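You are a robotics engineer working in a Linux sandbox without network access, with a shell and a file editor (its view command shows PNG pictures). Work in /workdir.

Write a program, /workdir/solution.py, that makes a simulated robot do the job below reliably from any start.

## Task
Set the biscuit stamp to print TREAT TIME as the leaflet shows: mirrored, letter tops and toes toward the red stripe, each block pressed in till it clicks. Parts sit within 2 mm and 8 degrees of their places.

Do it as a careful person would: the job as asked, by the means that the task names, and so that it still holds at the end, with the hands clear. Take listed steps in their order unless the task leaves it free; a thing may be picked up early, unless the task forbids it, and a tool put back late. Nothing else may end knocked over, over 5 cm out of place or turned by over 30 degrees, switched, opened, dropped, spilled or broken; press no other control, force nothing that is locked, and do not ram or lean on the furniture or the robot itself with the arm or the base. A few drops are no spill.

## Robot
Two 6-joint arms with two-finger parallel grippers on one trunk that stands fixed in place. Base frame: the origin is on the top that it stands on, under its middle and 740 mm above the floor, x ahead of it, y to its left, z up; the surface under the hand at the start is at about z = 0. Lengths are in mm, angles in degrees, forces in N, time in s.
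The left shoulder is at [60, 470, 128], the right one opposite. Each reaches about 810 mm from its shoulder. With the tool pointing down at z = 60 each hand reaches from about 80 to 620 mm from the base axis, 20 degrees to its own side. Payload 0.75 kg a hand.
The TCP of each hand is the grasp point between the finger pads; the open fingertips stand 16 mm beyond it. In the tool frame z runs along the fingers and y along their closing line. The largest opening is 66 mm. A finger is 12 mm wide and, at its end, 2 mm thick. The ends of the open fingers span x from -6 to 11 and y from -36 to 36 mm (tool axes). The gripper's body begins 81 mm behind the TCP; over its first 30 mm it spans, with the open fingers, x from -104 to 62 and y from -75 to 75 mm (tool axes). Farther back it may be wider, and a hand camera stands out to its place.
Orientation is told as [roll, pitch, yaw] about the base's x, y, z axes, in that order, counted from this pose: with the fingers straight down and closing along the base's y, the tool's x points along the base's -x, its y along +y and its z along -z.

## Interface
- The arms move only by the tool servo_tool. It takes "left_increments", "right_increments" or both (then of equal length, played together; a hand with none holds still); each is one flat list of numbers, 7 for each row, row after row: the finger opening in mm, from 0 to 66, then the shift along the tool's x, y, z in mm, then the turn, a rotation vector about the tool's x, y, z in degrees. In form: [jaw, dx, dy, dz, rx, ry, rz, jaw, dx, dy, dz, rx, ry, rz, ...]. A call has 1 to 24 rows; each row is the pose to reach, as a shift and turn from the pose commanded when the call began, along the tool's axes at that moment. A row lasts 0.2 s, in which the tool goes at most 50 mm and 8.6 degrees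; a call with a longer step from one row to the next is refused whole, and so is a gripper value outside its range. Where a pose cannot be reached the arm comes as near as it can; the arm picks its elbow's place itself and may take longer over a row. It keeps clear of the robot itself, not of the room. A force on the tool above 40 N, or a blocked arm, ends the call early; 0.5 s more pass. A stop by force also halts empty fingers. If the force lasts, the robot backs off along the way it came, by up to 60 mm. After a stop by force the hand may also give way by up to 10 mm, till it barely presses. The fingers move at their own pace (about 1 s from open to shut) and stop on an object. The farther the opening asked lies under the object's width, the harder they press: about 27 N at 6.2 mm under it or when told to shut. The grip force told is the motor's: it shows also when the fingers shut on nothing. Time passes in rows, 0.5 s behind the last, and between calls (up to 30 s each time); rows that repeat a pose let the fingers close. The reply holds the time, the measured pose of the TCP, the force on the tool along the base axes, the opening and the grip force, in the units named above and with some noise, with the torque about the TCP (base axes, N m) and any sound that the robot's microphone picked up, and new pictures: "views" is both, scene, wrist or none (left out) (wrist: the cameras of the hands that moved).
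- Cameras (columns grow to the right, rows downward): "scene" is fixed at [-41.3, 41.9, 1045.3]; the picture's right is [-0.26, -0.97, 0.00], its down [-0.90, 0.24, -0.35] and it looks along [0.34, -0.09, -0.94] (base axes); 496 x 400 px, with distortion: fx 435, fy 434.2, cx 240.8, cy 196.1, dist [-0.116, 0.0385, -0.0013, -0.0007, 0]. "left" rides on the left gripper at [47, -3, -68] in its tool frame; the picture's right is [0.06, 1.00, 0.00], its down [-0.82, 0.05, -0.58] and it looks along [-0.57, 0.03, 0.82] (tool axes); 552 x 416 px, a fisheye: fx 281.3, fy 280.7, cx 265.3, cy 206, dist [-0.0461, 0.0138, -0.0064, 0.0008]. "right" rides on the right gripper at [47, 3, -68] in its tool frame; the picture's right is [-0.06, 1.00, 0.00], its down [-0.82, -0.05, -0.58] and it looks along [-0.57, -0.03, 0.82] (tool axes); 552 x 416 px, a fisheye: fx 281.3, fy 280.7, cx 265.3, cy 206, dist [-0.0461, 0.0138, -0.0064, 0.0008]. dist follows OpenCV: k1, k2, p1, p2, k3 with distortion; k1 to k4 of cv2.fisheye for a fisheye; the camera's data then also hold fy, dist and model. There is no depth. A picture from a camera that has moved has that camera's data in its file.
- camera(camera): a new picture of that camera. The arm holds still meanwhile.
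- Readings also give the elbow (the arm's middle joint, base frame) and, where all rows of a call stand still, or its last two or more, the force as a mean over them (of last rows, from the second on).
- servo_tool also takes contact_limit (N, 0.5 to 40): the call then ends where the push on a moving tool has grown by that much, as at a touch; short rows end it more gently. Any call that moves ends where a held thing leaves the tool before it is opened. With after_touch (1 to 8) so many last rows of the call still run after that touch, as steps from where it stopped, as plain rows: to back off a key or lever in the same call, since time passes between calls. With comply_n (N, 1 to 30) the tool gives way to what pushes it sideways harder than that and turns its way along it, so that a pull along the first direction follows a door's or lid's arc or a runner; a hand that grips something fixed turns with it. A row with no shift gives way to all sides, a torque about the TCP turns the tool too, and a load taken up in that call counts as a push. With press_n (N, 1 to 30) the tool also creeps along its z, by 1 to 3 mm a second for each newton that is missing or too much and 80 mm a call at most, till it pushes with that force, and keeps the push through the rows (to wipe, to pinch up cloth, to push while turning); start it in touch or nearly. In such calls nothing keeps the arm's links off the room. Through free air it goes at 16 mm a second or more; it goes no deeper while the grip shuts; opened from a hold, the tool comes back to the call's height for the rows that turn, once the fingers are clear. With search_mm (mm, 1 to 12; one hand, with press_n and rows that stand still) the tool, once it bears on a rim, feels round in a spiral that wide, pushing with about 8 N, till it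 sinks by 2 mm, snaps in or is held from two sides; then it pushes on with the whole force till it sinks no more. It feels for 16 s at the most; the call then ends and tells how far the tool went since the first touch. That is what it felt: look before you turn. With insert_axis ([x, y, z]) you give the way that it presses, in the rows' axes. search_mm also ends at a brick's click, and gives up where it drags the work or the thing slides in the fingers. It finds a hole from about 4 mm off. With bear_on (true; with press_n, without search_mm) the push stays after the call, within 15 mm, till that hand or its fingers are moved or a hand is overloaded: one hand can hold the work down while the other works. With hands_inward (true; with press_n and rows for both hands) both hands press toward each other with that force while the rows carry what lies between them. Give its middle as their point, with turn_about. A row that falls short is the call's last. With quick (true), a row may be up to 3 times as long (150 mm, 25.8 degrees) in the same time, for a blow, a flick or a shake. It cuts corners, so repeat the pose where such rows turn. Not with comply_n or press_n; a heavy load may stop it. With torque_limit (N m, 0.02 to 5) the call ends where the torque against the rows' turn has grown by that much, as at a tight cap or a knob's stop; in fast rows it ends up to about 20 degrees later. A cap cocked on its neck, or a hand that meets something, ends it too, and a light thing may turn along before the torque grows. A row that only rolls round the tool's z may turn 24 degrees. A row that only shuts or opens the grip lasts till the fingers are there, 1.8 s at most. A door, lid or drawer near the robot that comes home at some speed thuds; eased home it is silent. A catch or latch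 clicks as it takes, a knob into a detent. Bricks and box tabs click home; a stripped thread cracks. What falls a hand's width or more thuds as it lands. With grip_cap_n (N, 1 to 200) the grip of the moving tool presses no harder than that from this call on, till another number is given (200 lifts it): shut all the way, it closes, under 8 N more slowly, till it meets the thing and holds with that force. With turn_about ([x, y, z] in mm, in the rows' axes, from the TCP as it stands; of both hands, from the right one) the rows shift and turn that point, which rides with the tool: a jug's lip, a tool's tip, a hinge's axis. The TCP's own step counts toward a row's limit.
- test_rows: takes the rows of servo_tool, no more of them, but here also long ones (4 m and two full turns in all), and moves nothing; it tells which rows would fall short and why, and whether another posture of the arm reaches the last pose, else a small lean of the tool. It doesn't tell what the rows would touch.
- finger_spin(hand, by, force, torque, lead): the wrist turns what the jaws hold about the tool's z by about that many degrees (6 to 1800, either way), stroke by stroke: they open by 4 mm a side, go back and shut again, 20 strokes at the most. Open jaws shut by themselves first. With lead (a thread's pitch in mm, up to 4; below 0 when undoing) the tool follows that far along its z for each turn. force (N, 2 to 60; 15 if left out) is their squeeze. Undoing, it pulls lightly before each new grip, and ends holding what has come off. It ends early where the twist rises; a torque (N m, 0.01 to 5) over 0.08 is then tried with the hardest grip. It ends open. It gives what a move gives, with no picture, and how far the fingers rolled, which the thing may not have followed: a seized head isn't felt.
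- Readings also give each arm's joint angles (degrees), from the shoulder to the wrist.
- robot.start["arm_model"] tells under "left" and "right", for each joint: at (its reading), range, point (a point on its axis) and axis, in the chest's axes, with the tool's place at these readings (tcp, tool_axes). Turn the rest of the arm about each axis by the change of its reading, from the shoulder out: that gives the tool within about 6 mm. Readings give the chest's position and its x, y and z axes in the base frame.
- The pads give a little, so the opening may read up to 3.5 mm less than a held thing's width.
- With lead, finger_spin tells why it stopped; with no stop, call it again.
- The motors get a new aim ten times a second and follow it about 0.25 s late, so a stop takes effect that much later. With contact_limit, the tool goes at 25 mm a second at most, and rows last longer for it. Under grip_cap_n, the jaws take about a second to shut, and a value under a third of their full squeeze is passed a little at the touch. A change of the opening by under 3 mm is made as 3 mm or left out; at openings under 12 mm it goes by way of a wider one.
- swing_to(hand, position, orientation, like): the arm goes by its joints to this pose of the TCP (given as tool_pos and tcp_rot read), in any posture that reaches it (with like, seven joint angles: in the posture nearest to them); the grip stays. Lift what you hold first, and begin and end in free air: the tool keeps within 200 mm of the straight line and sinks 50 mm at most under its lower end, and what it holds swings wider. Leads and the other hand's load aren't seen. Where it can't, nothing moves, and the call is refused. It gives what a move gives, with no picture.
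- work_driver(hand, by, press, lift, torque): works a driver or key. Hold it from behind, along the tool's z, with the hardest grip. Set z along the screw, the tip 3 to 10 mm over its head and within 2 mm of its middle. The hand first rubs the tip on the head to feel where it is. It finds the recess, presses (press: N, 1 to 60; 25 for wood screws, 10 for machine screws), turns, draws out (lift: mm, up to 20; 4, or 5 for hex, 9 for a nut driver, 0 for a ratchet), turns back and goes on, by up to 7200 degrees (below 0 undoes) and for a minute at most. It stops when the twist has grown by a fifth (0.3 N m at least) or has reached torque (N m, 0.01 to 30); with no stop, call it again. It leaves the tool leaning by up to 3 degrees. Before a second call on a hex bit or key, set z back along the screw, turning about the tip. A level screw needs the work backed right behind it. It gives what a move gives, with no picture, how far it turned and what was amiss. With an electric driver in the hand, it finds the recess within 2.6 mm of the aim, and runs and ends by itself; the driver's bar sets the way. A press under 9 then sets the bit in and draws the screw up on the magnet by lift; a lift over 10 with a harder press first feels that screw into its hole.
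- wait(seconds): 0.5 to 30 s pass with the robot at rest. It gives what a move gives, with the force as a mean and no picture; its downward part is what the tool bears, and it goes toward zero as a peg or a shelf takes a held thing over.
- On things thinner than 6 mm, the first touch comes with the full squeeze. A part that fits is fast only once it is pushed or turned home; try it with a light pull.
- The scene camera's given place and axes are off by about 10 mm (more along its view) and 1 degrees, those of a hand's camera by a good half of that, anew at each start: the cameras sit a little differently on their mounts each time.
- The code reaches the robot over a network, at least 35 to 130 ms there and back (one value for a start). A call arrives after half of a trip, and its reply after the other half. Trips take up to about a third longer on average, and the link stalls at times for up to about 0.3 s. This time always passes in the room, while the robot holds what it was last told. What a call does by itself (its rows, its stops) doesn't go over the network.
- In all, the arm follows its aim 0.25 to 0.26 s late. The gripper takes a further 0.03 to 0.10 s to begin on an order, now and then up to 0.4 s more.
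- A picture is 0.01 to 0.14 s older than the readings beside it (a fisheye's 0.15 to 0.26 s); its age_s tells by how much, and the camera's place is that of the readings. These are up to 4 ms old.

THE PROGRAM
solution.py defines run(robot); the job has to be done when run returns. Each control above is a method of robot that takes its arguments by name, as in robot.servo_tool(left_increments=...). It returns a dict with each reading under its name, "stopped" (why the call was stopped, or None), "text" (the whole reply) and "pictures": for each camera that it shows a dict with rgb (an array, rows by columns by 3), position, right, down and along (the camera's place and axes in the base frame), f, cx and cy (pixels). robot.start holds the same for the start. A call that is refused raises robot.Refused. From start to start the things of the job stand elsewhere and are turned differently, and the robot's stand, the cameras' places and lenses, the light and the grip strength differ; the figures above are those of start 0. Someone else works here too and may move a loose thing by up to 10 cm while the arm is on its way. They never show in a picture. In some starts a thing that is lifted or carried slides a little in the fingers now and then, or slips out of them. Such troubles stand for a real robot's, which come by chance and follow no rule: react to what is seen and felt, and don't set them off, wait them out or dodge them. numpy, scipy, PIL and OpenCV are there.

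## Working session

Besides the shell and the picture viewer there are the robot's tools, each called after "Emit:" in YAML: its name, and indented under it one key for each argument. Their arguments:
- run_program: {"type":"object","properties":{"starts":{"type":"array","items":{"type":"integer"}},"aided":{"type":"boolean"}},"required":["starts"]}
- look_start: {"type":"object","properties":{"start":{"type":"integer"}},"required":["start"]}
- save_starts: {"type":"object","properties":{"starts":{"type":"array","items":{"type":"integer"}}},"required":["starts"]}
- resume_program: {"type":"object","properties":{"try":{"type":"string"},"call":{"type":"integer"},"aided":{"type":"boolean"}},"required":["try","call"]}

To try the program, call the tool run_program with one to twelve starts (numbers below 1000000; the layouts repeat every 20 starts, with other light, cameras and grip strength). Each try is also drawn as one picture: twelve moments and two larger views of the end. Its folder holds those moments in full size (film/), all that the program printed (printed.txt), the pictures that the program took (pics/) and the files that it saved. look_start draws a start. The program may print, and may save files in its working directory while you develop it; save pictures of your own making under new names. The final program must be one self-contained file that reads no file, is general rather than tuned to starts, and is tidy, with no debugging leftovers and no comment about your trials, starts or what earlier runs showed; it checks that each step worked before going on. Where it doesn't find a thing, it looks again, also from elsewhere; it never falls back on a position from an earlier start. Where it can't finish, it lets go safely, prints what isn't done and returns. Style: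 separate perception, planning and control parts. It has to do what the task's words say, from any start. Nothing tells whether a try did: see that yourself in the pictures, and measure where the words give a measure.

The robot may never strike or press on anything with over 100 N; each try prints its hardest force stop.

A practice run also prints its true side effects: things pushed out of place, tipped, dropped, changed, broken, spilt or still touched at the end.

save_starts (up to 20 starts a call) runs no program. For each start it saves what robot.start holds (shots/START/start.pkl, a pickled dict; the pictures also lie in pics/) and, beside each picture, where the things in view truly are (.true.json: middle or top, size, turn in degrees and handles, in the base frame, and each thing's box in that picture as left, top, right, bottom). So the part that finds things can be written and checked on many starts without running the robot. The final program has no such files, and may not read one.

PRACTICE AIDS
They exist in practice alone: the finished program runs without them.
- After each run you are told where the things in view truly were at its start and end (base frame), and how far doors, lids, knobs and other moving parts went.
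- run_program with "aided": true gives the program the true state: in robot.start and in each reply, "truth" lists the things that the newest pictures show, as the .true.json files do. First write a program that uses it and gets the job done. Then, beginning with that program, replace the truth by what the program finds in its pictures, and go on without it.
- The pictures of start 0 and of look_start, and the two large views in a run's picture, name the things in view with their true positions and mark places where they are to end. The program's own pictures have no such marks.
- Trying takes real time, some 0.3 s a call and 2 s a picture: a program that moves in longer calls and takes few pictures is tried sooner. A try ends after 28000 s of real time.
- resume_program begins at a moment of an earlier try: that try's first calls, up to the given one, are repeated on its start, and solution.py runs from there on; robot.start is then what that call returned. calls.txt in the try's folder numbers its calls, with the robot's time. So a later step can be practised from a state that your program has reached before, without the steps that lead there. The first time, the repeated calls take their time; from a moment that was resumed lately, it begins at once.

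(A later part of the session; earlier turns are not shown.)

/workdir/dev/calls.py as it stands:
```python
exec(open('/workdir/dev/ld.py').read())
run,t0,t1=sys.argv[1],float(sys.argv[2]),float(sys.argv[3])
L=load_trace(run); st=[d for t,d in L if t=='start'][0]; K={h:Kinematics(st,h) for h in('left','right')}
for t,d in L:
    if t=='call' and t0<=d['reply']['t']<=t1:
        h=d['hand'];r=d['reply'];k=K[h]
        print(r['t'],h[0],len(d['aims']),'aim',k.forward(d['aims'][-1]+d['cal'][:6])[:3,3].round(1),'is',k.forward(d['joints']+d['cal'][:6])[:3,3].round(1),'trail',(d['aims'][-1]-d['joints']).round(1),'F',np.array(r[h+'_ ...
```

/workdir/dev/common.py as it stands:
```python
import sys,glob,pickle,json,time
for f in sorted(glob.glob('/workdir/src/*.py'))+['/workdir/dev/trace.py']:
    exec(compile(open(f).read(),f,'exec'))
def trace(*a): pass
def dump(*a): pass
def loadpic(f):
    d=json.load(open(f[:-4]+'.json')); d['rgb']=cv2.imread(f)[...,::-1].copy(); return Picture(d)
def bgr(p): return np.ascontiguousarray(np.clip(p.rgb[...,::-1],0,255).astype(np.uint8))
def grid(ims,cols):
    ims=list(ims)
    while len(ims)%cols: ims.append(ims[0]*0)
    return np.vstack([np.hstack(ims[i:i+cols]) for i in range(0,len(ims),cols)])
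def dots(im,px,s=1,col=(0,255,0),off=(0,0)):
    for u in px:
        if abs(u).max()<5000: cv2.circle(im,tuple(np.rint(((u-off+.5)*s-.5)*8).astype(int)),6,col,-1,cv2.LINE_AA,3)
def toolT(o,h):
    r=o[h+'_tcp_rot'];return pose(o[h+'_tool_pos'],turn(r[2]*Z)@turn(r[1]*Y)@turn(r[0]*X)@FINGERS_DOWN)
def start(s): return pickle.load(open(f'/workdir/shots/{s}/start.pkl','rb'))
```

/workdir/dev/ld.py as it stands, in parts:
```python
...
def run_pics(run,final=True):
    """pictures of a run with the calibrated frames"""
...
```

Emit:
run_program:
  starts: [0,1,2,4]

```text
start 0: the program ran to its end; ended at 1236 s after 735 calls; force stops 0; side effects: none; picture: runs/013_start0/film.png
truly, at the start (base frame, mm): type block middle [446.0, -52.0, 21.0], turned -149.0 degrees; type block middle [403.0, 10.0, 21.0], turned 113.0 degrees; type block middle [394.0, -268.0, 21.0], turned 1.0 degrees; type block middle [367.0, 103.0, 21.0], turned 33.0 degrees; type block middle [180.0, 254.0, 21.0], turned 111.0 degrees; type block middle [200.0, -301.0, 21.0], turned -86.0 degrees; type block middle [201.0, -91.0, 21.0], turned -170.0 degrees; type block middle [150.0, -158.0, 12.0], turned -176.0 degrees; type block middle [330.0, -329.0, 21.0], turned -27.0 degrees; type block middle [418.0, 92.0, 21.0], turned 159.0 degrees; type block middle [434.0, -153.0, 21.0], turned 45.0 degrees; type block middle [344.0, -29.0, 21.0], turned 177.0 degrees; stamp bar middle [283.0, -20.0, 28.0], turned -90.0 degrees; stamp parts board middle [335.0, -20.0, 10.0], turned -90.0 degrees; stamp leaflet middle [625.0, -243.0, 133.0], turned -88.0 degrees; carton leaflet middle [681.0, 310.0, 133.0], turned 90.0 degrees
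truly, at the end (base frame, mm): type block middle [282.0, 78.0, 49.0], turned -90.0 degrees; type block middle [282.0, 60.0, 49.0], turned -90.0 degrees; type block middle [282.0, 42.0, 49.0], turned -90.0 degrees; type block middle [282.0, 24.0, 49.0], turned 90.0 degrees; type block middle [180.0, 254.0, 21.0], turned 111.0 degrees; type block middle [200.0, -301.0, 21.0], turned -86.0 degrees; type block middle [282.0, 6.0, 49.0], turned -89.0 degrees; type block middle [283.0, -48.0, 49.0], turned -90.0 degrees; type block middle [283.0, -66.0, 49.0], turned -90.0 degrees; type block middle [283.0, -84.0, 49.0], turned -90.0 degrees; type block middle [283.0, -30.0, 49.0], turned -90.0 degrees; type block middle [283.0, -120.0, 49.0], turned -90.0 degrees; stamp bar middle [283.0, -21.0, 28.0], turned -90.0 degrees; stamp parts board middle [335.0, -20.0, 10.0], turned -90.0 degrees
Trying again: the bar isn't where it was.
Trying again: the right arm was stopped on its way.
Trying again: the right arm was stopped on its way.
Trying again: there is no clear way for the right arm.
Trying again: the right arm was stopped on its way.
Trying again: the right arm was stopped on its way.
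Trying again: the right arm was stopped on its way.
Trying again: the right arm was stopped on its way.
Trying again: the right arm was stopped on its way.
Trying again: the right arm was stopped on its way.
Trying again: the right arm was stopped on its way.
Trying again: the right arm was stopped on its way.
Trying again: the right arm was stopped on its way.
Giving up: dev abort.
While clearing up: the right arm was stopped on its way.
Not done: the right block hasn't clicked into pocket 6 (bone), 11 (T).

start 1: the program ran to its end; ended at 1433 s after 831 calls; force stops 1, the hardest at 40 N; side effects: none; picture: runs/013_start1/film.png
truly, at the start (base frame, mm): type block middle [289.0, -164.0, 21.0], turned -3.0 degrees; type block middle [403.0, 106.0, 21.0], turned -140.0 degrees; type block middle [255.0, -345.0, 21.0], turned 55.0 degrees; type block middle [403.0, -47.0, 21.0], turned 96.0 degrees; type block middle [143.0, 162.0, 21.0], turned 50.0 degrees; type block middle [204.0, -238.0, 21.0], turned 41.0 degrees; type block middle [154.0, -10.0, 21.0], turned 49.0 degrees; type block middle [142.0, -241.0, 21.0], turned -134.0 degrees; type block middle [295.0, -332.0, 21.0], turned -4.0 degrees; type block middle [288.0, -89.0, 21.0], turned 19.0 degrees; type block middle [396.0, 11.0, 21.0], turned -25.0 degrees; type block middle [375.0, -92.0, 21.0], turned 153.0 degrees; stamp bar middle [233.0, -70.0, 28.0], turned -90.0 degrees; stamp parts board middle [285.0, -70.0, 10.0], turned -90.0 degrees; stamp leaflet middle [568.0, -187.0, 133.0], turned -90.0 degrees
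truly, at the end (base frame, mm): type block middle [224.0, 73.0, 21.0], turned -111.0 degrees; type block middle [233.0, 10.0, 49.0], turned -90.0 degrees; type block middle [233.0, -8.0, 49.0], turned -90.0 degrees; type block middle [233.0, -26.0, 49.0], turned -90.0 degrees; type block middle [233.0, -80.0, 49.0], turned -90.0 degrees; type block middle [233.0, -62.0, 49.0], turned 90.0 degrees; type block middle [233.0, -152.0, 49.0], turned -91.0 degrees; type block middle [233.0, -98.0, 49.0], turned -90.0 degrees; type block middle [233.0, -116.0, 49.0], turned -90.0 degrees; type block middle [233.0, -134.0, 49.0], turned -90.0 degrees; type block middle [233.0, -44.0, 49.0], turned -91.0 degrees; type block middle [245.0, -224.0, 21.0], turned -153.0 degrees; stamp bar middle [233.0, -71.0, 28.0], turned -90.0 degrees
Trying again: the bar isn't where it was.
Trying again: the bar isn't where it was.
Trying again: the bar isn't where it was.
Trying again: the bar isn't where it was.
Trying again: the bar isn't where it was.
Trying again: the bar isn't where it was.
Trying again: the bar isn't where it was.
Trying again: the bar isn't where it was.
Trying again: the block didn't go into its pocket.
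Trying again: a block isn't in its pocket.
Trying again: the bar isn't where it was.
Trying again: the bar isn't where it was.
Trying again: the bar isn't where it was.
Giving up: dev abort.
Not done: the right block hasn't clicked into pocket 1 (paw), 12 (paw).

start 2: the program ran to its end; ended at 1027 s after 625 calls; force stops 2, the hardest at 44 N; side effects: none; picture: runs/013_start2/film.png
truly, at the start (base frame, mm): type block middle [401.0, -26.0, 21.0], turned 106.0 degrees; type block middle [259.0, 229.0, 21.0], turned -92.0 degrees; type block middle [230.0, -282.0, 21.0], turned -41.0 degrees; type block middle [338.0, 74.0, 21.0], turned -164.0 degrees; type block middle [164.0, 174.0, 21.0], turned 138.0 degrees; type block middle [84.0, -111.0, 9.0], turned -23.0 degrees; type block middle [140.0, -4.0, 21.0], turned -86.0 degrees; type block middle [182.0, -127.0, 21.0], turned 111.0 degrees; type block middle [358.0, -227.0, 21.0], turned 100.0 degrees; type block middle [298.0, 52.0, 21.0], turned 175.0 degrees; type block middle [321.0, -62.0, 21.0], turned 40.0 degrees; type block middle [399.0, 205.0, 21.0], turned 90.0 degrees; stamp bar middle [233.0, 30.0, 28.0], turned -90.0 degrees; stamp parts board middle [285.0, 30.0, 10.0], turned -90.0 degrees; stamp leaflet middle [611.0, -86.0, 133.0], turned -96.0 degrees; carton leaflet middle [631.0, 360.0, 133.0], turned 90.0 degrees
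truly, at the end (base frame, mm): type block middle [401.0, -26.0, 21.0], turned 106.0 degrees; type block middle [233.0, 112.0, 49.0], turned -91.0 degrees; type block middle [234.0, 94.0, 54.0], turned -91.0 degrees; type block middle [233.0, 76.0, 49.0], turned -91.0 degrees; type block middle [233.0, 22.0, 49.0], turned -90.0 degrees; type block middle [233.0, 40.0, 49.0], turned -90.0 degrees; type block middle [140.0, -4.0, 21.0], turned -86.0 degrees; type block middle [182.0, -127.0, 21.0], turned 111.0 degrees; type block middle [233.0, -14.0, 49.0], turned -90.0 degrees; type block middle [233.0, -32.0, 49.0], turned -91.0 degrees; type block middle [233.0, -50.0, 49.0], turned -90.0 degrees; type block middle [233.0, 130.0, 49.0], turned -90.0 degrees
Trying again: a block isn't in its pocket.
Trying again: a block isn't in its pocket.
Trying again: the bar isn't where it was.
Trying again: the bar isn't where it was.
Trying again: the bar isn't where it was.
Trying again: a block isn't in its pocket.
Trying again: the bar isn't where it was.
Trying again: the bar isn't where it was.
Trying again: the bar isn't where it was.
Trying again: the bar isn't where it was.
Trying again: the bar isn't where it was.
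Trying again: a block isn't in its pocket.
Trying again: the bar isn't where it was.
Giving up: dev abort.
Not done: the right block hasn't clicked into pocket 2 (E), 3 (M), 4 (I), 5 (T), 6 (bone), 7 (T), 8 (A), 9 (E), 10 (R), 11 (T), 12 (paw).

start 4: the program ran to its end; ended at 1273 s after 761 calls; force stops 8, the hardest at 52 N; side effects: none; picture: runs/013_start4/film.png
truly, at the start (base frame, mm): type block middle [419.0, -80.0, 21.0], turned -44.0 degrees; type block middle [337.0, 137.0, 21.0], turned -35.0 degrees; type block middle [238.0, -373.0, 21.0], turned 174.0 degrees; type block middle [280.0, 89.0, 21.0], turned -160.0 degrees; type block middle [160.0, -168.0, 21.0], turned 26.0 degrees; type block middle [176.0, -372.0, 21.0], turned -54.0 degrees; type block middle [176.0, 33.0, 21.0], turned -113.0 degrees; type block middle [106.0, -287.0, 13.0], turned 160.0 degrees; type block middle [411.0, -310.0, 21.0], turned -14.0 degrees; type block middle [342.0, -96.0, 21.0], turned 95.0 degrees; type block middle [356.0, 29.0, 21.0], turned -140.0 degrees; type block middle [411.0, -124.0, 21.0], turned 76.0 degrees; stamp leaflet middle [572.0, -182.0, 133.0], turned -94.0 degrees; stamp parts board middle [285.0, -70.0, 10.0], turned -90.0 degrees; stamp bar middle [233.0, -70.0, 28.0], turned -90.0 degrees; carton leaflet middle [631.0, 260.0, 133.0], turned 90.0 degrees
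truly, at the end (base frame, mm): type block middle [295.0, -145.0, 49.0], turned -101.0 degrees; type block middle [328.0, 32.0, 49.0], turned -101.0 degrees; type block middle [325.0, 15.0, 49.0], turned -101.0 degrees; type block middle [322.0, -3.0, 49.0], turned -101.0 degrees; type block middle [298.0, -127.0, 49.0], turned -100.0 degrees; type block middle [315.0, -38.0, 49.0], turned 80.0 degrees; type block middle [176.0, 33.0, 21.0], turned -113.0 degrees; type block middle [308.0, -74.0, 49.0], turned -100.0 degrees; type block middle [305.0, -92.0, 54.0], turned -100.0 degrees; type block middle [342.0, -96.0, 21.0], turned 95.0 degrees; type block middle [318.0, -21.0, 49.0], turned -101.0 degrees; type block middle [332.0, 50.0, 49.0], turned -100.0 degrees
Trying again: the block didn't go into its pocket.
Trying again: the bar isn't where it was.
Trying again: the block met something on its way down.
Trying again: the block met something on its way down.
Trying again: the block met something on its way down.
Trying again: the block met something on its way down.
Trying again: the block met something on its way down.
Trying again: the block met something on its way down.
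Trying again: the block met something on its way down.
Trying again: the block met something on its way down.
Trying again: the block met something on its way down.
Trying again: the bar isn't where it was.
Trying again: the bar isn't where it was.
Giving up: dev abort.
Not done: the right block hasn't clicked into pocket 6 (bone), 7 (T), 9 (E), 10 (R).
```

```bash
cd /workdir; grep -n -E "SEAT|TROUBLE|  bar|!" runs/013_start0/out.txt | cut -c1-150 | head -70
```

```text
99:191   bar [ 0.07  0.27  0.07 -0.49 -0.18 -0.07] 0.95 149
104:206    ! stopped in row 2 (right hand): it sank and bears again, or is held from two sides; the commanded pose is now the measured one snap [-0.9,
106:210   bar [ 0.76  0.36 -0.48 -0.21 -0.35 -0.11] 0.95 186
107:210 SEAT 8 E ('E', False) [(0.81, 'E', 0), (0.43, 'R', 0)] clicked True
159:284   bar [ 0.65  0.52  0.31  0.01 -0.09 -0.1 ] 0.99 181
164:296    ! stopped in row 2 (right hand): it sank and bears again, or is held from two sides; the commanded pose is now the measured one snap [-0.5,
166:301   bar [ 0.61  0.61 -0.    0.11 -0.02 -0.09] 0.99 218
167:301 SEAT 4 T ('T', False) [(0.82, 'T', 0), (0.73, 'bone', 0)] clicked True
199:352   bar [ 1.04  0.11 -0.44 -0.76  0.29 -0.06] 0.93 82
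205:362    ! None snap 
207:367   bar [ 1.15  0.44  0.14 -0.4  -0.03  0.1 ] 0.98 108
208:367 SEAT 1 E ('E', False) [(0.78, 'E', 0), (0.36, 'R', 0)] clicked True
234:411   bar [-0.58  0.85  1.69  0.19  0.08 -0.15] 0.88 191
239:425    ! stopped in row 2 (right hand): it sank and bears again, or is held from two sides; the commanded pose is now the measured one snap [0.7, 
241:430   bar [-0.16  0.94  0.35  0.13 -0.3  -0.1 ] 0.87 216
242:430 SEAT 2 M None [(0.75, 'M', 0), (0.67, 'M', 1)] clicked True
309:549   bar [ 0.15  0.41  0.13 -1.13 -0.05 -0.08] 0.96 187
314:562    ! None snap 
316:566   bar [ 0.05  0.21  0.08 -0.33  0.11 -0.01] 0.95 178
317:566 SEAT 9 R ('R', False) [(0.85, 'R', 0), (0.49, 'M', 1)] clicked True
355:625   bar [-0.03  0.66 -0.33 -0.32 -0.37 -0.07] 0.88 105
361:638    ! None snap 
363:643   bar [ 0.33  0.57 -0.24 -0.35 -0.34 -0.15] 0.86 114
364:643 SEAT 6 T ('T', False) [(0.85, 'T', 0), (0.71, 'I', 0)] clicked True
401:707   bar [ 0.33  0.27 -0.24 -0.1   0.05 -0.04] 0.93 76
406:729    ! stopped in row 2 (left hand): it sank and bears again, or is held from two sides; the commanded pose is now the measured one None [-3.7, 
408:731    ! None snap 
410:736   bar [ 0.02 -0.47 -0.22 -0.01  0.13  0.45] 0.81 73
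411:736 SEAT 3 I ('I', False) [(0.93, 'I', 0), (0.78, 'T', 1)] clicked True
457:801   bar [-0.15 -0.53  0.09  0.26  0.05  0.45] 0.8 52
461:818    ! stopped in row 2 (right hand): it sank and bears again, or is held from two sides; the commanded pose is now the measured one snap [-1.8,
463:822   bar [-0.56 -0.31 -0.68 -0.5  -0.19  0.52] 0.75 64
464:822 SEAT 7 A ('A', False) [(0.82, 'A', 0), (0.48, 'paw', 1)] clicked True
501:887   bar [-0.7  -0.24  0.22 -0.11 -0.22  0.3 ] 0.88 86
506:900    ! None snap 
508:905   bar [-0.59 -0.02  0.02 -0.68 -0.31  0.3 ] 0.95 94
509:905 SEAT 0 paw ('paw', False) [(0.7, 'paw', 0), (0.57, 'paw', 1)] clicked True
546:969   bar [ 0.91 -0.2  -0.21 -0.76 -0.02  0.27] 0.74 70
551:976    ! None snap 
553:982   bar [ 0.89 -0.52 -0.03  0.85 -0.16  0.29] 0.69 74
554:982   bar [-5.15  2.44 -1.62  5.72 -0.42 -1.81] 0.42 44
555:982   bar [ -8.52   3.56 -11.18   7.87  -6.41  -1.96] 0.39 34
556:982 TROUBLE the bar isn't where it was
561:1032 TROUBLE the right arm was stopped on its way
563:1033 TROUBLE the right arm was stopped on its way
594:1128 TROUBLE there is no clear way for the right arm
616:1219 TROUBLE the right arm was stopped on its way
622:1227 TROUBLE the right arm was stopped on its way
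624:1228 TROUBLE the right arm was stopped on its way
626:1229 TROUBLE the right arm was stopped on its way
628:1230 TROUBLE the right arm was stopped on its way
630:1232 TROUBLE the right arm was stopped on its way
632:1233 TROUBLE the right arm was stopped on its way
635:1234 TROUBLE the right arm was stopped on its way
637:1235 TROUBLE the right arm was stopped on its way
```

View /workdir/runs/013_start4/film.png

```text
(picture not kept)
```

```bash
cd /workdir && awk '$1>=590 && $1<=800' runs/013_start4/out.txt | grep -v -E "identify|glyph" | cut -c1-190
```

```text
593   held [ 4.39  0.34 13.54] moved [-0.12  0.31  0.76] [ 0.12 -0.55 -0.24] rating 1.08 0.74
593   bar [-0.63  0.17 -0.02  0.69 -0.07  0.04] 0.98 178
596   at [ 0.75 -2.8   5.07] 0.96 F [ 1.1 -3.9 -3. ] op 22.8 33.2
599   at [-0.46  0.13 -0.29] 0.4 F [-0.3  2.1 -2.3] op 22.8 33.3
600   at [-0.34  0.59 14.6 ] 0.21 F [-2.   2.4  8. ] op 22.8 32.7
603    ! stopped in row 2 (left hand): it sank and bears again, or is held from two sides; the commanded pose is now the measured one None [0.6, -1.0, -14.1]
603   at [ 0.27 -0.57  0.49] 1.09 F [ 2.5 -5.2  5.1] op 22.8 32.9
605    ! None snap 
605 pushed 14 [ 3.4 -7.9 23.1] [241.33   3.93  63.41] True
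609   bar [-0.6  -0.05  0.06 -0.25 -0.13 -0.09] 0.94 175
609 SEAT 1 E ('E', False) [(0.76, 'E', 0), (0.37, 'R', 0)] clicked True
609 -- 6 set 3 sure 1 unsure  cpu 49
618 -- 6 set 3 sure 0 unsure  cpu 50
618 PLAN right flat None [ 178.14 -373.67   20.39] width 25.0 lean 0 yaw 35 att 0
622   refit [ 178.17 -373.59   20.83] moved [0.04 0.07 0.44] 0.45 rating 0.97 1.0
625   at [ 0.53  0.66 -0.39] 0.57 F [0.8 0.4 3.6] op 40.8 0.1
627   at [ 0.35  0.57 -0.7 ] 0.86 F [0.9 1.1 0.3] op 24.2 32.7
628 -- 6 set 2 sure 0 unsure held cpu 51
629   held [ 3.8   1.7  12.46] moved [-0.26 -0.3   0.15] [ 0.18  0.5  -0.05] rating 1.96 1.0
629  SETDOWN flat [ 212.34 -293.35   20.5 ] lean -1 yaw 60 onward True cost 1044.36
631   held [ 3.93  1.75 12.22] moved [ 0.13  0.06 -0.25] [ 0.09 -0.3  -0.1 ] rating 1.88 0.92
634   at [-0.69 -0.11  0.44] 0.14 F [1.8 1.  3.4] op 24.2 33.1
637 -- 6 set 3 sure 0 unsure  cpu 51
637 PLAN right flat None [ 211.57 -293.55   20.5 ] width 24.0 lean -40 yaw -30 att 1
642   refit [ 211.55 -292.71   21.32] moved [-0.02  0.84  0.82] 0.38 rating 0.95 0.94
645   at [ 0.6  -0.53 -0.46] 0.4 F [0.2 1.1 1.8] op 41.2 0.0
646   at [ 0.69 -0.77 -0.49] 0.35 F [ 0.4  0.  -0.8] op 22.8 32.9
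648 -- 6 set 2 sure 0 unsure held cpu 52
649   held [ 3.46 -0.07 13.  ] moved [-0.42 -0.07  0.99] [-0.03  0.11  0.08] rating 1.29 0.64
649  SETDOWN upright [ 197.83 -253.17   26.5 ] lean 40 yaw 0 onward True cost 73.0
654   held [ 3.78 -0.14 12.97] moved [-0.1  -0.14  0.96] [-0.07 -1.5  -0.01] rating 1.95 0.97
657   at [-0.6  -0.5  -0.46] 0.61 F [-4.2 -4.5  6.9] op 22.8 32.6
660 -- 6 set 3 sure 0 unsure  cpu 53
660 PLAN right upright bone [ 196.66 -253.93   26.5 ] width 24.0 lean 0 yaw 1 att 2
663   refit [ 199.4  -254.09   27.19] moved [ 2.75 -0.16  0.69] 0.69 rating 0.99 0.96
666   at [ 0.36 -0.48 -0.12] 0.27 F [0.3 1.2 2.6] op 39.8 0.1
667   at [ 0.16 -0.57 -0.54] 0.28 F [ 0.   0.7 -0.5] op 22.8 33.2
668 -- 6 set 2 sure 0 unsure held cpu 53
669   held [ 3.31 -0.17 13.09] moved [-0.29 -0.17  0.61] [0.15 0.7  0.18] rating 1.98 1.0
674   held [ 3.5  -0.1  11.64] moved [ 0.2   0.07 -1.44] [ 0.16  1.42 -0.18] rating 1.11 0.63
674   bar [-1.11  0.15 -0.02  1.08  0.31  0.26] 0.87 104
676   at [-0.2  -0.27 -0.07] 0.26 F [ 3.5  6.5 -1.4] op 22.8 33.1
682   at [-0.25 -0.88  0.36] 0.26 F [-0.5 -1.5 -0.6] op 22.8 33.2
683   at [ 0.07  1.53 16.32] 0.76 F [ 0.1 -1.  11.9] op 22.8 32.5
694    ! stopped in row 2 (right hand): it sank and bears again, or is held from two sides; the commanded pose is now the measured one None [-3.4, -3.5, -8.3]
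694   at [-3.32 -1.91  8.17] 1.88 F [1.2 3.  2.7] op 22.8 33.1
704    ! stopped in row 2 (right hand): it sank and bears again, or is held from two sides; the commanded pose is now the measured one None [0.6, -0.4, -0.4]
704   at [-2.14 -0.83  7.67] 3.82 F [1.3 2.7 3.1] op 22.9 33.2
710    ! stopped in row 2 (right hand): it sank and bears again, or is held from two sides; the commanded pose is now the measured one snap [0.9, -1.0, -6.4]
710 TROUBLE the block didn't go into its pocket
712 -- 6 set 2 sure 0 unsure held cpu 53
713   held [ 3.76 -0.29 11.63] moved [ 0.26 -0.18 -0.02] [-0.23 -1.72  0.2 ] rating 1.26 0.73
715   held [ 3.85 -0.19 11.47] moved [ 0.09  0.09 -0.16] [-0.19 -0.21  0.14] rating 1.13 0.72
715   bar [-0.69  1.68  6.43 -0.02 -3.37  0.08] 0.45 50
715   bar [  2.96  -1.94  25.23   4.55 -15.42  -1.31] 0.64 63
715   bar [  2.96  -1.94  25.23   4.55 -15.42  -1.31] 0.64 63
715 TROUBLE the bar isn't where it was
718 -- 6 set 2 sure 0 unsure held cpu 54
719   held [ 4.43 -0.34 12.84] moved [ 0.58 -0.15  1.37] [-0.17  8.23  0.28] rating 1.17 0.87
719  SETDOWN upright [320.25 -54.64  26.5 ] lean -8 yaw 80 onward True cost 29.89
722   held [ 4.38 -0.28 12.51] moved [-0.05  0.06 -0.33] [ 0.06  1.16 -0.08] rating 1.34 0.89
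726    ! stopped in row 6 (right hand): the force on the tool passed its limit at 45 N (the readings are from after the stop); the commanded pose is now the measured one None 
726 TROUBLE the block met something on its way down
728 -- 6 set 2 sure 1 unsure held cpu 56
728   held [ 4.61 -0.24  9.33] moved [ 0.23  0.04 -3.18] [-0.19 -7.4  -0.04] rating 1.38 0.88
728  SETDOWN upright [320.49 -34.65  26.5 ] lean -2 yaw 80 onward True cost 19.41
731   held [ 5.54 -0.25  9.17] moved [ 0.93 -0.01 -0.16] [-0.16 -2.6  -0.05] rating 1.33 0.84
734    ! stopped in row 4 (right hand): the force on the tool passed its limit at 51 N (the readings are from after the stop); the commanded pose is now the measured one None 
734 TROUBLE the block met something on its way down
736 -- 6 set 2 sure 1 unsure held cpu 58
736   held [ 5.86 -0.2   8.45] moved [ 0.32  0.04 -0.73] [-0.24  0.12  0.16] rating 1.3 0.74
736  SETDOWN upright [320.49 -34.65  26.5 ] lean 0 yaw 80 onward True cost 17.9
739   held [ 6.14 -0.22  8.57] moved [ 0.27 -0.01  0.12] [-0.03 -1.58 -0.01] rating 1.48 0.95
742    ! stopped in row 4 (right hand): the force on the tool passed its limit at 42 N (the readings are from after the stop); the commanded pose is now the measured one None 
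742 TROUBLE the block met something on its way down
744 -- 6 set 2 sure 1 unsure held cpu 59
744   held [ 6.26 -0.21  8.25] moved [ 0.13  0.   -0.31] [0.13 0.24 0.1 ] rating 1.46 0.91
744  SETDOWN upright [320.49 -34.65  26.5 ] lean 2 yaw 80 onward True cost 17.84
746   held [ 6.54 -0.21  8.54] moved [0.27 0.   0.29] [ 0.07 -1.04 -0.23] rating 1.54 0.97
750    ! stopped in row 3 (right hand): the force on the tool passed its limit at 48 N (the readings are from after the stop); the commanded pose is now the measured one None 
750 TROUBLE the block met something on its way down
751 -- 6 set 2 sure 1 unsure held cpu 61
752   held [ 6.74 -0.19  8.05] moved [ 0.21  0.02 -0.49] [-0.11  0.23 -0.09] rating 1.44 0.9
752  SETDOWN upright [320.49 -34.65  26.5 ] lean 2 yaw 80 onward True cost 18.13
754   held [ 6.75 -0.22  8.92] moved [ 0.01 -0.03  0.87] [-0.01 -0.51 -0.08] rating 1.52 0.94
758    ! stopped in row 4 (right hand): the force on the tool passed its limit at 52 N (the readings are from after the stop); the commanded pose is now the measured one None 
758 TROUBLE the block met something on its way down
759 -- 6 set 2 sure 1 unsure held cpu 62
760   held [ 6.92 -0.2   8.59] moved [ 0.17  0.02 -0.33] [-0.17  0.59 -0.09] rating 1.48 0.93
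760  SETDOWN upright [320.49 -34.65  26.5 ] lean 2 yaw 80 onward True cost 18.43
762   held [ 6.92 -0.17  8.88] moved [0.   0.02 0.29] [-0.11 -0.31  0.  ] rating 1.55 0.94
765    ! stopped in row 4 (right hand): the force on the tool passed its limit at 46 N (the readings are from after the stop); the commanded pose is now the measured one None 
765 TROUBLE the block met something on its way down
766 -- 6 set 2 sure 1 unsure held cpu 64
767   held [ 7.01 -0.18  8.51] moved [ 0.09 -0.01 -0.37] [-0.13  0.34 -0.  ] rating 1.45 0.91
771 -- 6 set 2 sure 2 unsure  cpu 64
773 -- 6 set 2 sure 1 unsure  cpu 65
777 -- 6 set 2 sure 1 unsure  cpu 66
781 -- 6 set 2 sure 1 unsure  cpu 67
786 -- 6 set 2 sure 1 unsure  cpu 70
796 -- 6 set 2 sure 0 unsure  cpu 72
796 PLAN right inverted None [ 109.27 -288.99   10.48] width 24.0 lean -40 yaw -20 att 0
```

```bash
cd /workdir && for s in 2; do grep -E "SEAT|TROUBLE|  bar|!|pushed|  at " runs/013_start$s/out.txt | awk '/  bar/{on=1} /SEAT/{print; on=0; next} on' | sed 's/stopped in row.*measured one/STOP/; s/F \[/F[/' | cut -c1-125 | head -150; done
```

```text
240   bar [-0.02  0.26 -0.16 -0.22 -0.14  0.01] 0.98 213
242   at [ 0.09 -0.26  0.17] 0.16 F[ 0.9  2.8 -3.6] op 22.8 33.3
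247   at [0.17 1.65 0.24] 0.44 F[2.3 4.7 1.8] op 22.8 33.0
248   at [-0.36 -0.13  0.22] 0.31 F[0.8 1.3 3.1] op 22.8 32.9
250   at [0.56 0.2  1.43] 0.29 F[0.7 3.  9.3] op 22.8 33.0
251    ! None snap 
251 pushed 14 [ 1.2  7.8 19.8] [230.4   43.83  65.47] True
256   bar [ 0.43  0.67 -0.06  0.18 -0.04 -0.1 ] 0.99 256
256 SEAT 5 bone ('bone', False) [(0.96, 'bone', 0), (0.51, 'T', 0)] clicked True
304   bar [-1.39  0.52  0.94 -0.11  0.08 -0.12] 0.93 237
306   at [-0.57  1.16 -0.63] 0.28 F[-0.2  0.2  2. ] op 22.8 33.3
310   at [0.49 0.32 0.12] 0.09 F[ 0.6 -0.8 -0.7] op 22.8 32.8
311   at [-0.02 -0.1   0.6 ] 0.22 F[ 0.7 -1.3  2.6] op 22.8 33.3
313   at [ 0.19 -1.28  0.75] 0.33 F[ 1.4 -2.6  2.5] op 22.8 33.1
314 pushed 14 [ 0.5 -1.2 16.5] [229.8  129.07  65.25] False
316    ! None snap 
316 pushed 22 [ 2.6 -4.8 26. ] [229.84 128.86  64.2 ] True
320   bar [-2.62  0.33  1.04 -0.54 -0.02  0.  ] 0.88 278
320 SEAT 0 paw ('paw', False) [(0.8, 'paw', 0), (0.56, 'paw', 1)] clicked True
394   bar [-1.31  0.15 -0.39  0.11 -0.   -0.04] 0.99 258
396   at [ 0.5   1.11 -0.88] 0.28 F[-0.2 -0.4  2.3] op 22.8 33.4
398   at [-0.18  0.28 -0.85] 0.42 F[-0.8 -0.9  2.2] op 22.8 33.0
403   at [0.75 0.66 0.93] 0.21 F[-0.2 -1.1  2.3] op 22.8 32.7
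404   at [ 0.07 -0.42  0.76] 0.09 F[ 1.7 -3.6  8.7] op 22.8 33.1
406    ! None snap 
406 pushed 14 [ 0.9 -2.4 16.5] [229.98  74.6   64.31] True
410   bar [-1.24  0.12 -0.08 -0.07  0.01 -0.07] 0.98 281
410 SEAT 3 I ('I', False) [(0.93, 'I', 0), (0.8, 'T', 1)] clicked True
448   bar [-1.54 -0.38 -0.55 -0.74  0.08 -0.11] 0.98 116
449   at [-0.56  0.13 -1.96] 0.32 F[  3.9 -11.6   0.3] op 22.8 33.6
453   at [ 0.19  0.44 -0.61] 0.36 F[ 2.2 -6.8  0.6] op 22.8 32.8
458   at [ 0.21  0.26 -2.31] 0.58 F[-1.2  3.4  1. ] op 22.8 32.9
459   at [ 0.58 -0.83  5.42] 0.41 F[ 3.5 -7.7  4.5] op 22.8 32.7
465    ! STOP None [-0.9, 1.0, -4.6]
465   at [-0.09  0.13  0.9 ] 2.57 F[-0.2 -1.6  4.2] op 22.8 33.0
466 pushed 14 [ 1.  -2.4 20.4] [229.58 -32.43  65.48] False
468    ! None snap 
468 pushed 22 [ 1.9 -4.4 28. ] [229.74 -32.71  64.65] True
473   bar [-1.36 -0.56 -0.23  0.37 -0.02 -0.19] 0.97 155
473 SEAT 9 R ('R', False) [(0.79, 'R', 0), (0.51, 'M', 1)] clicked True
529   bar [-0.33 -0.55 -0.53 -0.26  0.1  -0.12] 0.95 119
531   at [-0.2  -0.81 -0.75] 0.22 F[ 0.2 -1.1 -1.8] op 22.8 33.2
534   at [ 0.29 -0.25  0.23] 0.16 F[-0.8  2.5 -3.6] op 22.8 33.2
536   at [-0.15  0.28 -0.39] 0.24 F[ 2.  -5.3  0.1] op 22.8 32.9
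537   at [ 0.08 -1.18  6.39] 0.47 F[ 0.   0.4 15.5] op 22.8 33.0
542    ! STOP snap [-0.5, 1.2, -6.1]
542   at [-0.36  0.01  0.45] 1.5 F[ 1.5 -3.2  3.5] op 22.8 32.7
547   bar [-0.3  -0.31 -0.35  0.13  0.3  -0.14] 0.89 116
547 SEAT 6 T ('T', False) [(0.92, 'T', 0), (0.78, 'I', 0)] clicked True
645   bar [-0.75 -0.18  1.05  1.23  0.6  -0.12] 0.98 64
647   at [ 0.44  0.41 -0.51] 0.12 F[ 0.8  2.1 -1. ] op 22.8 33.1
648   at [ 0.41 -0.01  0.34] 0.08 F[1.2 0.5 2.9] op 22.8 33.7
649   at [ 0.27 -0.18  0.9 ] 0.08 F[0.7 0.9 2.2] op 22.8 32.9
650   at [0.26 0.65 1.47] 0.22 F[0.6 0.4 7.1] op 22.8 33.0
652    ! None snap 
652 pushed 14 [ 0.9  3.5 18.8] [231.03 -52.    68.35] True
658   bar [-0.78 -0.03  0.01 -0.24  0.14 -0.2 ] 0.94 101
658 SEAT 10 T ('T', False) [(0.93, 'T', 0), (0.79, 'I', 0)] clicked True
714   bar [-1.35  0.36 -0.38 -0.41 -0.29 -0.19] 0.95 76
715   at [ 0.56 -0.16 -1.32] 0.39 F[ 3.  -6.2 -0.7] op 22.8 33.3
720   at [ 0.26 -0.35 -0.  ] 0.24 F[ 0.7 -0.2 -3.6] op 22.8 32.9
726   at [ 0.58 -0.15  0.62] 0.23 F[-0.5 -0.8  0.4] op 22.8 33.3
727   at [ 0.2  -0.88  0.99] 0.53 F[ 0.9 -1.6  7.3] op 22.8 33.0
728 pushed 14 [ 1.6 -3.1 20. ] [230.2 111.3  64.3] False
730    ! None snap 
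730 pushed 22 [ 2.4 -5.8 27.9] [229.94 111.29  63.41] True
735   bar [-1.82  0.34  0.48 -0.17  0.04 -0.15] 0.96 104
735 SEAT 1 E ('E', False) [(0.81, 'E', 0), (0.49, 'R', 0)] clicked True
887   bar [-1.11 -0.4   0.18  0.21  0.18 -0.26] 0.98 82
890   at [-0.27 -0.2  -0.88] 0.27 F[ 0.   0.4 -4.1] op 22.8 32.5
891   at [ 0.05 -0.08 -0.77] 0.17 F[0.4 1.3 2.1] op 22.8 33.3
892   at [ 0.16  0.16 -1.01] 0.16 F[0.4 1.6 3.6] op 22.8 32.7
893   at [0.2  0.12 0.51] 0.2 F[0.5 0.1 3.6] op 22.8 32.9
895    ! None snap 
895 pushed 14 [ 0.5  2.5 19.8] [230.82 -15.65  63.74] True
899   bar [-1.08 -0.03 -0.01 -0.26  0.11 -0.27] 0.97 85
899 SEAT 8 E ('E', False) [(0.79, 'E', 0), (0.4, 'R', 0)] clicked True
944   bar [-2.51  0.15  1.28 -1.28  0.67  0.04] 0.94 62
946   at [-0.31 -0.09  1.6 ] 0.27 F[ 3.9 -8.1  0.3] op 22.8 33.3
947   at [0.02 0.08 0.57] 0.19 F[-0.1 -0.8  3.3] op 22.8 32.8
952   at [ 0.29 -0.59  2.57] 0.48 F[-1.   2.4 18.9] op 22.8 32.7
953   at [ 0.5  -2.97  2.62] 0.8 F[-0.9  1.2 21. ] op 23.0 33.2
955 pushed 14 [-0.4  1.3 26.2] [230.2   90.21  68.14] False
956 pushed 22 [ 1.3 -2.1 36.7] [230.42  90.4   67.09] False
958    ! STOP pop 
959    ! None snap 
963   bar [-1.06  0.72 -0.35 -0.59 -0.03 -0.05] 0.9 94
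963 SEAT 2 M None [(0.46, 'I', 0), (0.44, 'paw', 1)] clicked True
964   bar [-2.52  1.03  0.27 -1.93 -0.07 -0.02] 0.97 94
964 SEAT 0 paw ('paw', False) [(0.8, 'paw', 0), (0.55, 'paw', 1)] clicked False
980   bar [-2.16  0.26  4.2   1.25  1.66  0.52] 0.71 69
980 SEAT 1 E None [(0.51, 'E', 0), (0.41, 'bone', 0)] clicked False
983   bar [-0.42  1.04  3.4  -0.87  1.96 -0.2 ] 0.85 99
983 SEAT 2 M None [(0.76, 'M', 0), (0.73, 'M', 1)] clicked False
986   bar [-1.89  0.78 -0.18 -0.74  2.39 -0.11] 0.59 80
986   bar [-21.77   1.52   7.74  -5.01  -0.86   0.06] 0.66 76
986   bar [44.36  1.43  7.5   1.53 -7.06  0.66] 0.55 77
986 TROUBLE the bar isn't where it was
990   bar [-1.68  0.67 -0.11 -1.33  2.27 -0.24] 0.63 85
990   bar [-21.64   1.39   8.12  -5.1   -1.    -0.06] 0.69 81
990   bar [-13.88   1.24   6.41  -2.02  -0.08  -0.1 ] 0.64 81
990 TROUBLE the bar isn't where it was
994   bar [-1.27  0.49 -0.29 -0.28 -0.11 -0.12] 0.61 84
994   bar [-21.77   1.19   8.03  -3.92  -1.07  -0.1 ] 0.67 79
994   bar [ 3.95  1.27 10.   -1.68  0.5  -0.14] 0.6 77
994 TROUBLE the bar isn't where it was
997   bar [-1.47  0.61 -0.2  -0.25  2.17 -0.22] 0.65 87
997   bar [-21.46   1.32   8.    -6.08  -0.78  -0.03] 0.74 87
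997 SEAT 3 I None [(0.4, 'I', 0), (0.36, 'paw', 1)] clicked False
1001   bar [-0.61 -0.06 -0.98  0.07 -2.98 -0.07] 0.57 78
1001   bar [-12.07   0.43   3.52   0.7   -4.58   0.21] 0.55 65
1001   bar [23.99 -0.44 -4.83 -2.13  3.26 -0.51] 0.48 80
1001 TROUBLE the bar isn't where it was
1004   bar [-0.03  0.16  1.65 -1.53 -1.55 -0.1 ] 0.5 65
1004   bar [ 23.11  -1.11 -11.99  -0.95   7.53  -0.79] 0.56 92
1004   bar [ 23.11  -1.11 -11.99  -0.95   7.53  -0.79] 0.56 92
1004 TROUBLE the bar isn't where it was
1008   bar [-0.42 -0.46 -2.07 -0.57  0.31  0.14] 0.55 70
1008   bar [ 5.15 -0.67 -3.85 -3.51  6.09 -0.13] 0.58 76
1008   bar [44.65 -0.32 -1.19 -0.33 -0.71  0.21] 0.49 85
1008 TROUBLE the bar isn't where it was
1011   bar [ 0.12 -0.49  0.81 -0.42 -1.96  0.27] 0.52 70
1011   bar [ 5.42 -0.8  -3.23 -3.41  5.36 -0.22] 0.58 76
1011   bar [58.99 -0.52 -1.25 -3.82  0.77  0.17] 0.49 94
1011 TROUBLE the bar isn't where it was
1015   bar [-0.3   0.2   2.38 -0.86 -1.16  0.08] 0.53 72
1015   bar [ 5.82 -0.43 -4.79 -0.06  4.81 -0.43] 0.54 74
1015   bar [82.52 -0.17 -1.25 -4.79 -0.33 -0.1 ] 0.5 91
1015 TROUBLE the bar isn't where it was
1018   bar [ 0.64  0.01 -0.35  1.13 -2.4   0.18] 0.54 73
1018   bar [-12.18   0.19   0.99  -2.16   0.58  -0.06] 0.7 80
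1018 SEAT 5 bone None [(0.48, 'M', 1), (0.45, 'M', 0)] clicked False
1022   bar [-0.4  -0.4   0.43 -0.57  1.13 -0.1 ] 0.55 72
1022   bar [ 4.94 -0.65 -4.02 -1.29  0.01 -0.05] 0.57 80
1022   bar [74.75 -0.81 -5.01 -0.23  1.04 -0.11] 0.52 110
1022 TROUBLE the bar isn't where it was
```

```bash
cd /workdir && python dev/calls.py 013_start2 943 964 | cut -c1-200; ls runs/013_start2/pics | tail -32 | head -12; ls runs/013_start2/dbg | tail -12;  awk '$1>=925 && $1<=945' runs/013_start2/out.txt | grep held
```

```text
943.4 l 10 aim [228.7  92.3  86.7] is [230.6  90.6  94.4] trail [ 0.1  1.   0.1  0.1  0.3 -0. ] F [ 0.3 -1.1  3.7] op 22.8 {}  
944.2 l 1 aim [229.2  91.9  86.7] is [230.6  90.6  94.3] trail [ 0.1  0.9  0.2 -0.  -0.   0.1] F [ 1.3 -1.3  2.8] op 22.8 {'views': 'wrist'}  
945.5 l 2 aim [230.   94.   97.9] is [229.6  93.1  95.1] trail [-0.1 -0.6  0.4 -0.  -0.3 -0. ] F [ 3.9 -8.1  0.3] op 22.8 {}  
946.7 l 3 aim [228.6  94.6  78.4] is [229.9  93.3  86.1] trail [ 0.2  0.9  0.2 -0.2 -0.1  0.3] F [-0.1 -0.8  3.3] op 22.8 {}  
948.0 l 3 aim [229.6  95.1  69.2] is [229.9  93.4  79.1] trail [ 0.   1.2  0.4 -0.2 -0.4  0.3] F [ 0.  -0.9 13.2] op 22.8 {}  
949.0 l 2 aim [229.1  94.9  69.2] is [230.   93.1  79.2] trail [ 0.   1.1  0.5 -0.  -0.5  0.3] F [-0.3 -1.3 12.8] op 22.8 {}  
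950.0 l 2 aim [229.   95.1  67.9] is [230.1  92.9  79. ] trail [ 0.   1.2  0.5 -0.  -0.4  0.3] F [ 0.3 -1.1 15.9] op 22.8 {}  
951.0 l 2 aim [228.9  95.3  66.7] is [230.2  92.8  79. ] trail [ 0.   1.4  0.5 -0.  -0.4 -0. ] F [-2.4  4.3 15.6] op 22.8 {}  
952.0 l 2 aim [228.8  95.6  65.5] is [230.2  92.6  79.1] trail [ 0.   1.5  0.6 -0.  -0.5 -0. ] F [-1.   2.4 18.9] op 22.8 {}  
953.4 l 4 aim [229.   96.4  54.3] is [230.4  90.2  69.2] trail [-0.1  1.5  0.9 -0.2 -0.2  0.3] F [-0.9  1.2 21. ] op 23.0 {}  
954.9 l 4 aim [225.  101.5  43.5] is [230.2  90.2  68.1] trail [-0.1  2.6  1.4  0.2  0.3 -0.2] F [-0.4  1.3 26.2] op 22.8 {}  
956.3 l 4 aim [222.1 105.6  35.1] is [230.4  90.4  67.1] trail [0.1 3.2 2.  0.2 0.2 0.2] F [ 1.3 -2.1 36.7] op 22.8 {}  
957.7 l 4 aim [220.3 111.8  27. ] is [230.7  90.5  67.2] trail [ 0.   4.1  2.6  0.2  0.6 -0.1] F [-0.2  2.3  2.9] op 23.0 {} pop  (left hand): the force on the tool passed its limit a
958.7 l 2 aim [230.7  90.5  67.2] is [230.7  90.5  67.2] trail [ 0.  0.  0.  0. -0.  0.] F [-0.8  0.9  0.9] op 23.0 {} snap 
960.3 l 3 aim [230.7  90.5  67.2] is [230.7  90.7  67.2] trail [-0.   0.  -0.   0.1 -0.  -0.1] F [ 1.3 -2.2 -0.4] op 39.9 {}  
961.8 l 4 aim [231.6  88.9 107.8] is [230.7  91.2  97.8] trail [ 0.  -1.  -0.6  0.   0.3 -0.2] F [ 0.6 -0.3 -4. ] op 39.9 {}  
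962.6 l 1 aim [231.5  89.  108.7] is [230.8  91.1  98. ] trail [ 0.  -1.1 -0.6  0.   0.4 -0.2] F [ 0.6 -0.5 -4.5] op 39.9 {'views': 'wrist'}  
963.6 l 2 aim [230.1 128.4  97.4] is [229.5 126.2  92.5] trail [-0.3 -1.1  0.6  0.2 -0.2 -0.7] F [ 4.  -7.2  0.9] op 39.9 {}  
611_left.json
611_left.png
627_left.json
627_left.png
629_left.json
629_left.png
642_left.json
642_left.png
645_left.json
645_left.png
648_left.json
648_left.png
0150_id.jpg
0151_id.jpg
0152_refit.jpg
0153_id.jpg
0154_held.jpg
0155_held.jpg
0156_seat.jpg
0157_seat.jpg
0158_seat.jpg
0159_seat.jpg
0160_seat.jpg
0161_seat.jpg
940 -- 8 set 2 sure 0 unsure held cpu 58
940   held [ 4.14  0.47 14.08] moved [0.06 0.47 0.98] [ 0.41 -0.19  0.09] rating 1.44 0.7
944   held [ 4.07  0.5  14.  ] moved [-0.07  0.03 -0.09] [ 0.31  0.69 -0.13] rating 1.45 0.75
```

```bash
cd /workdir && ls runs/013_start2/pics/*.png | tail -22 | head -8; python - <<'E'
exec(open('/workdir/dev/ld.py').read())
P=run_pics('013_start2')
sel=[p for p in P if 940<p.call['reply']['t']<966]
print([(p.name,p.call['reply']['t']) for p in sel])
ims=[cv2.resize(bgr(p)[60:330,130:420],None,fx=2,fy=2,interpolation=cv2.INTER_CUBIC) for p in sel[-4:]]
cv2.imwrite('v/a.png',grid(ims,2))
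E
```

```text
runs/013_start2/pics/586_right.png
runs/013_start2/pics/588_right.png
runs/013_start2/pics/593_right.png
runs/013_start2/pics/595_right.png
runs/013_start2/pics/602_left.png
runs/013_start2/pics/609_left.png
runs/013_start2/pics/611_left.png
runs/013_start2/pics/627_left.png
[('609_left', 940.4), ('611_left', 944.2), ('627_left', 962.6), ('629_left', 964.4)]
```

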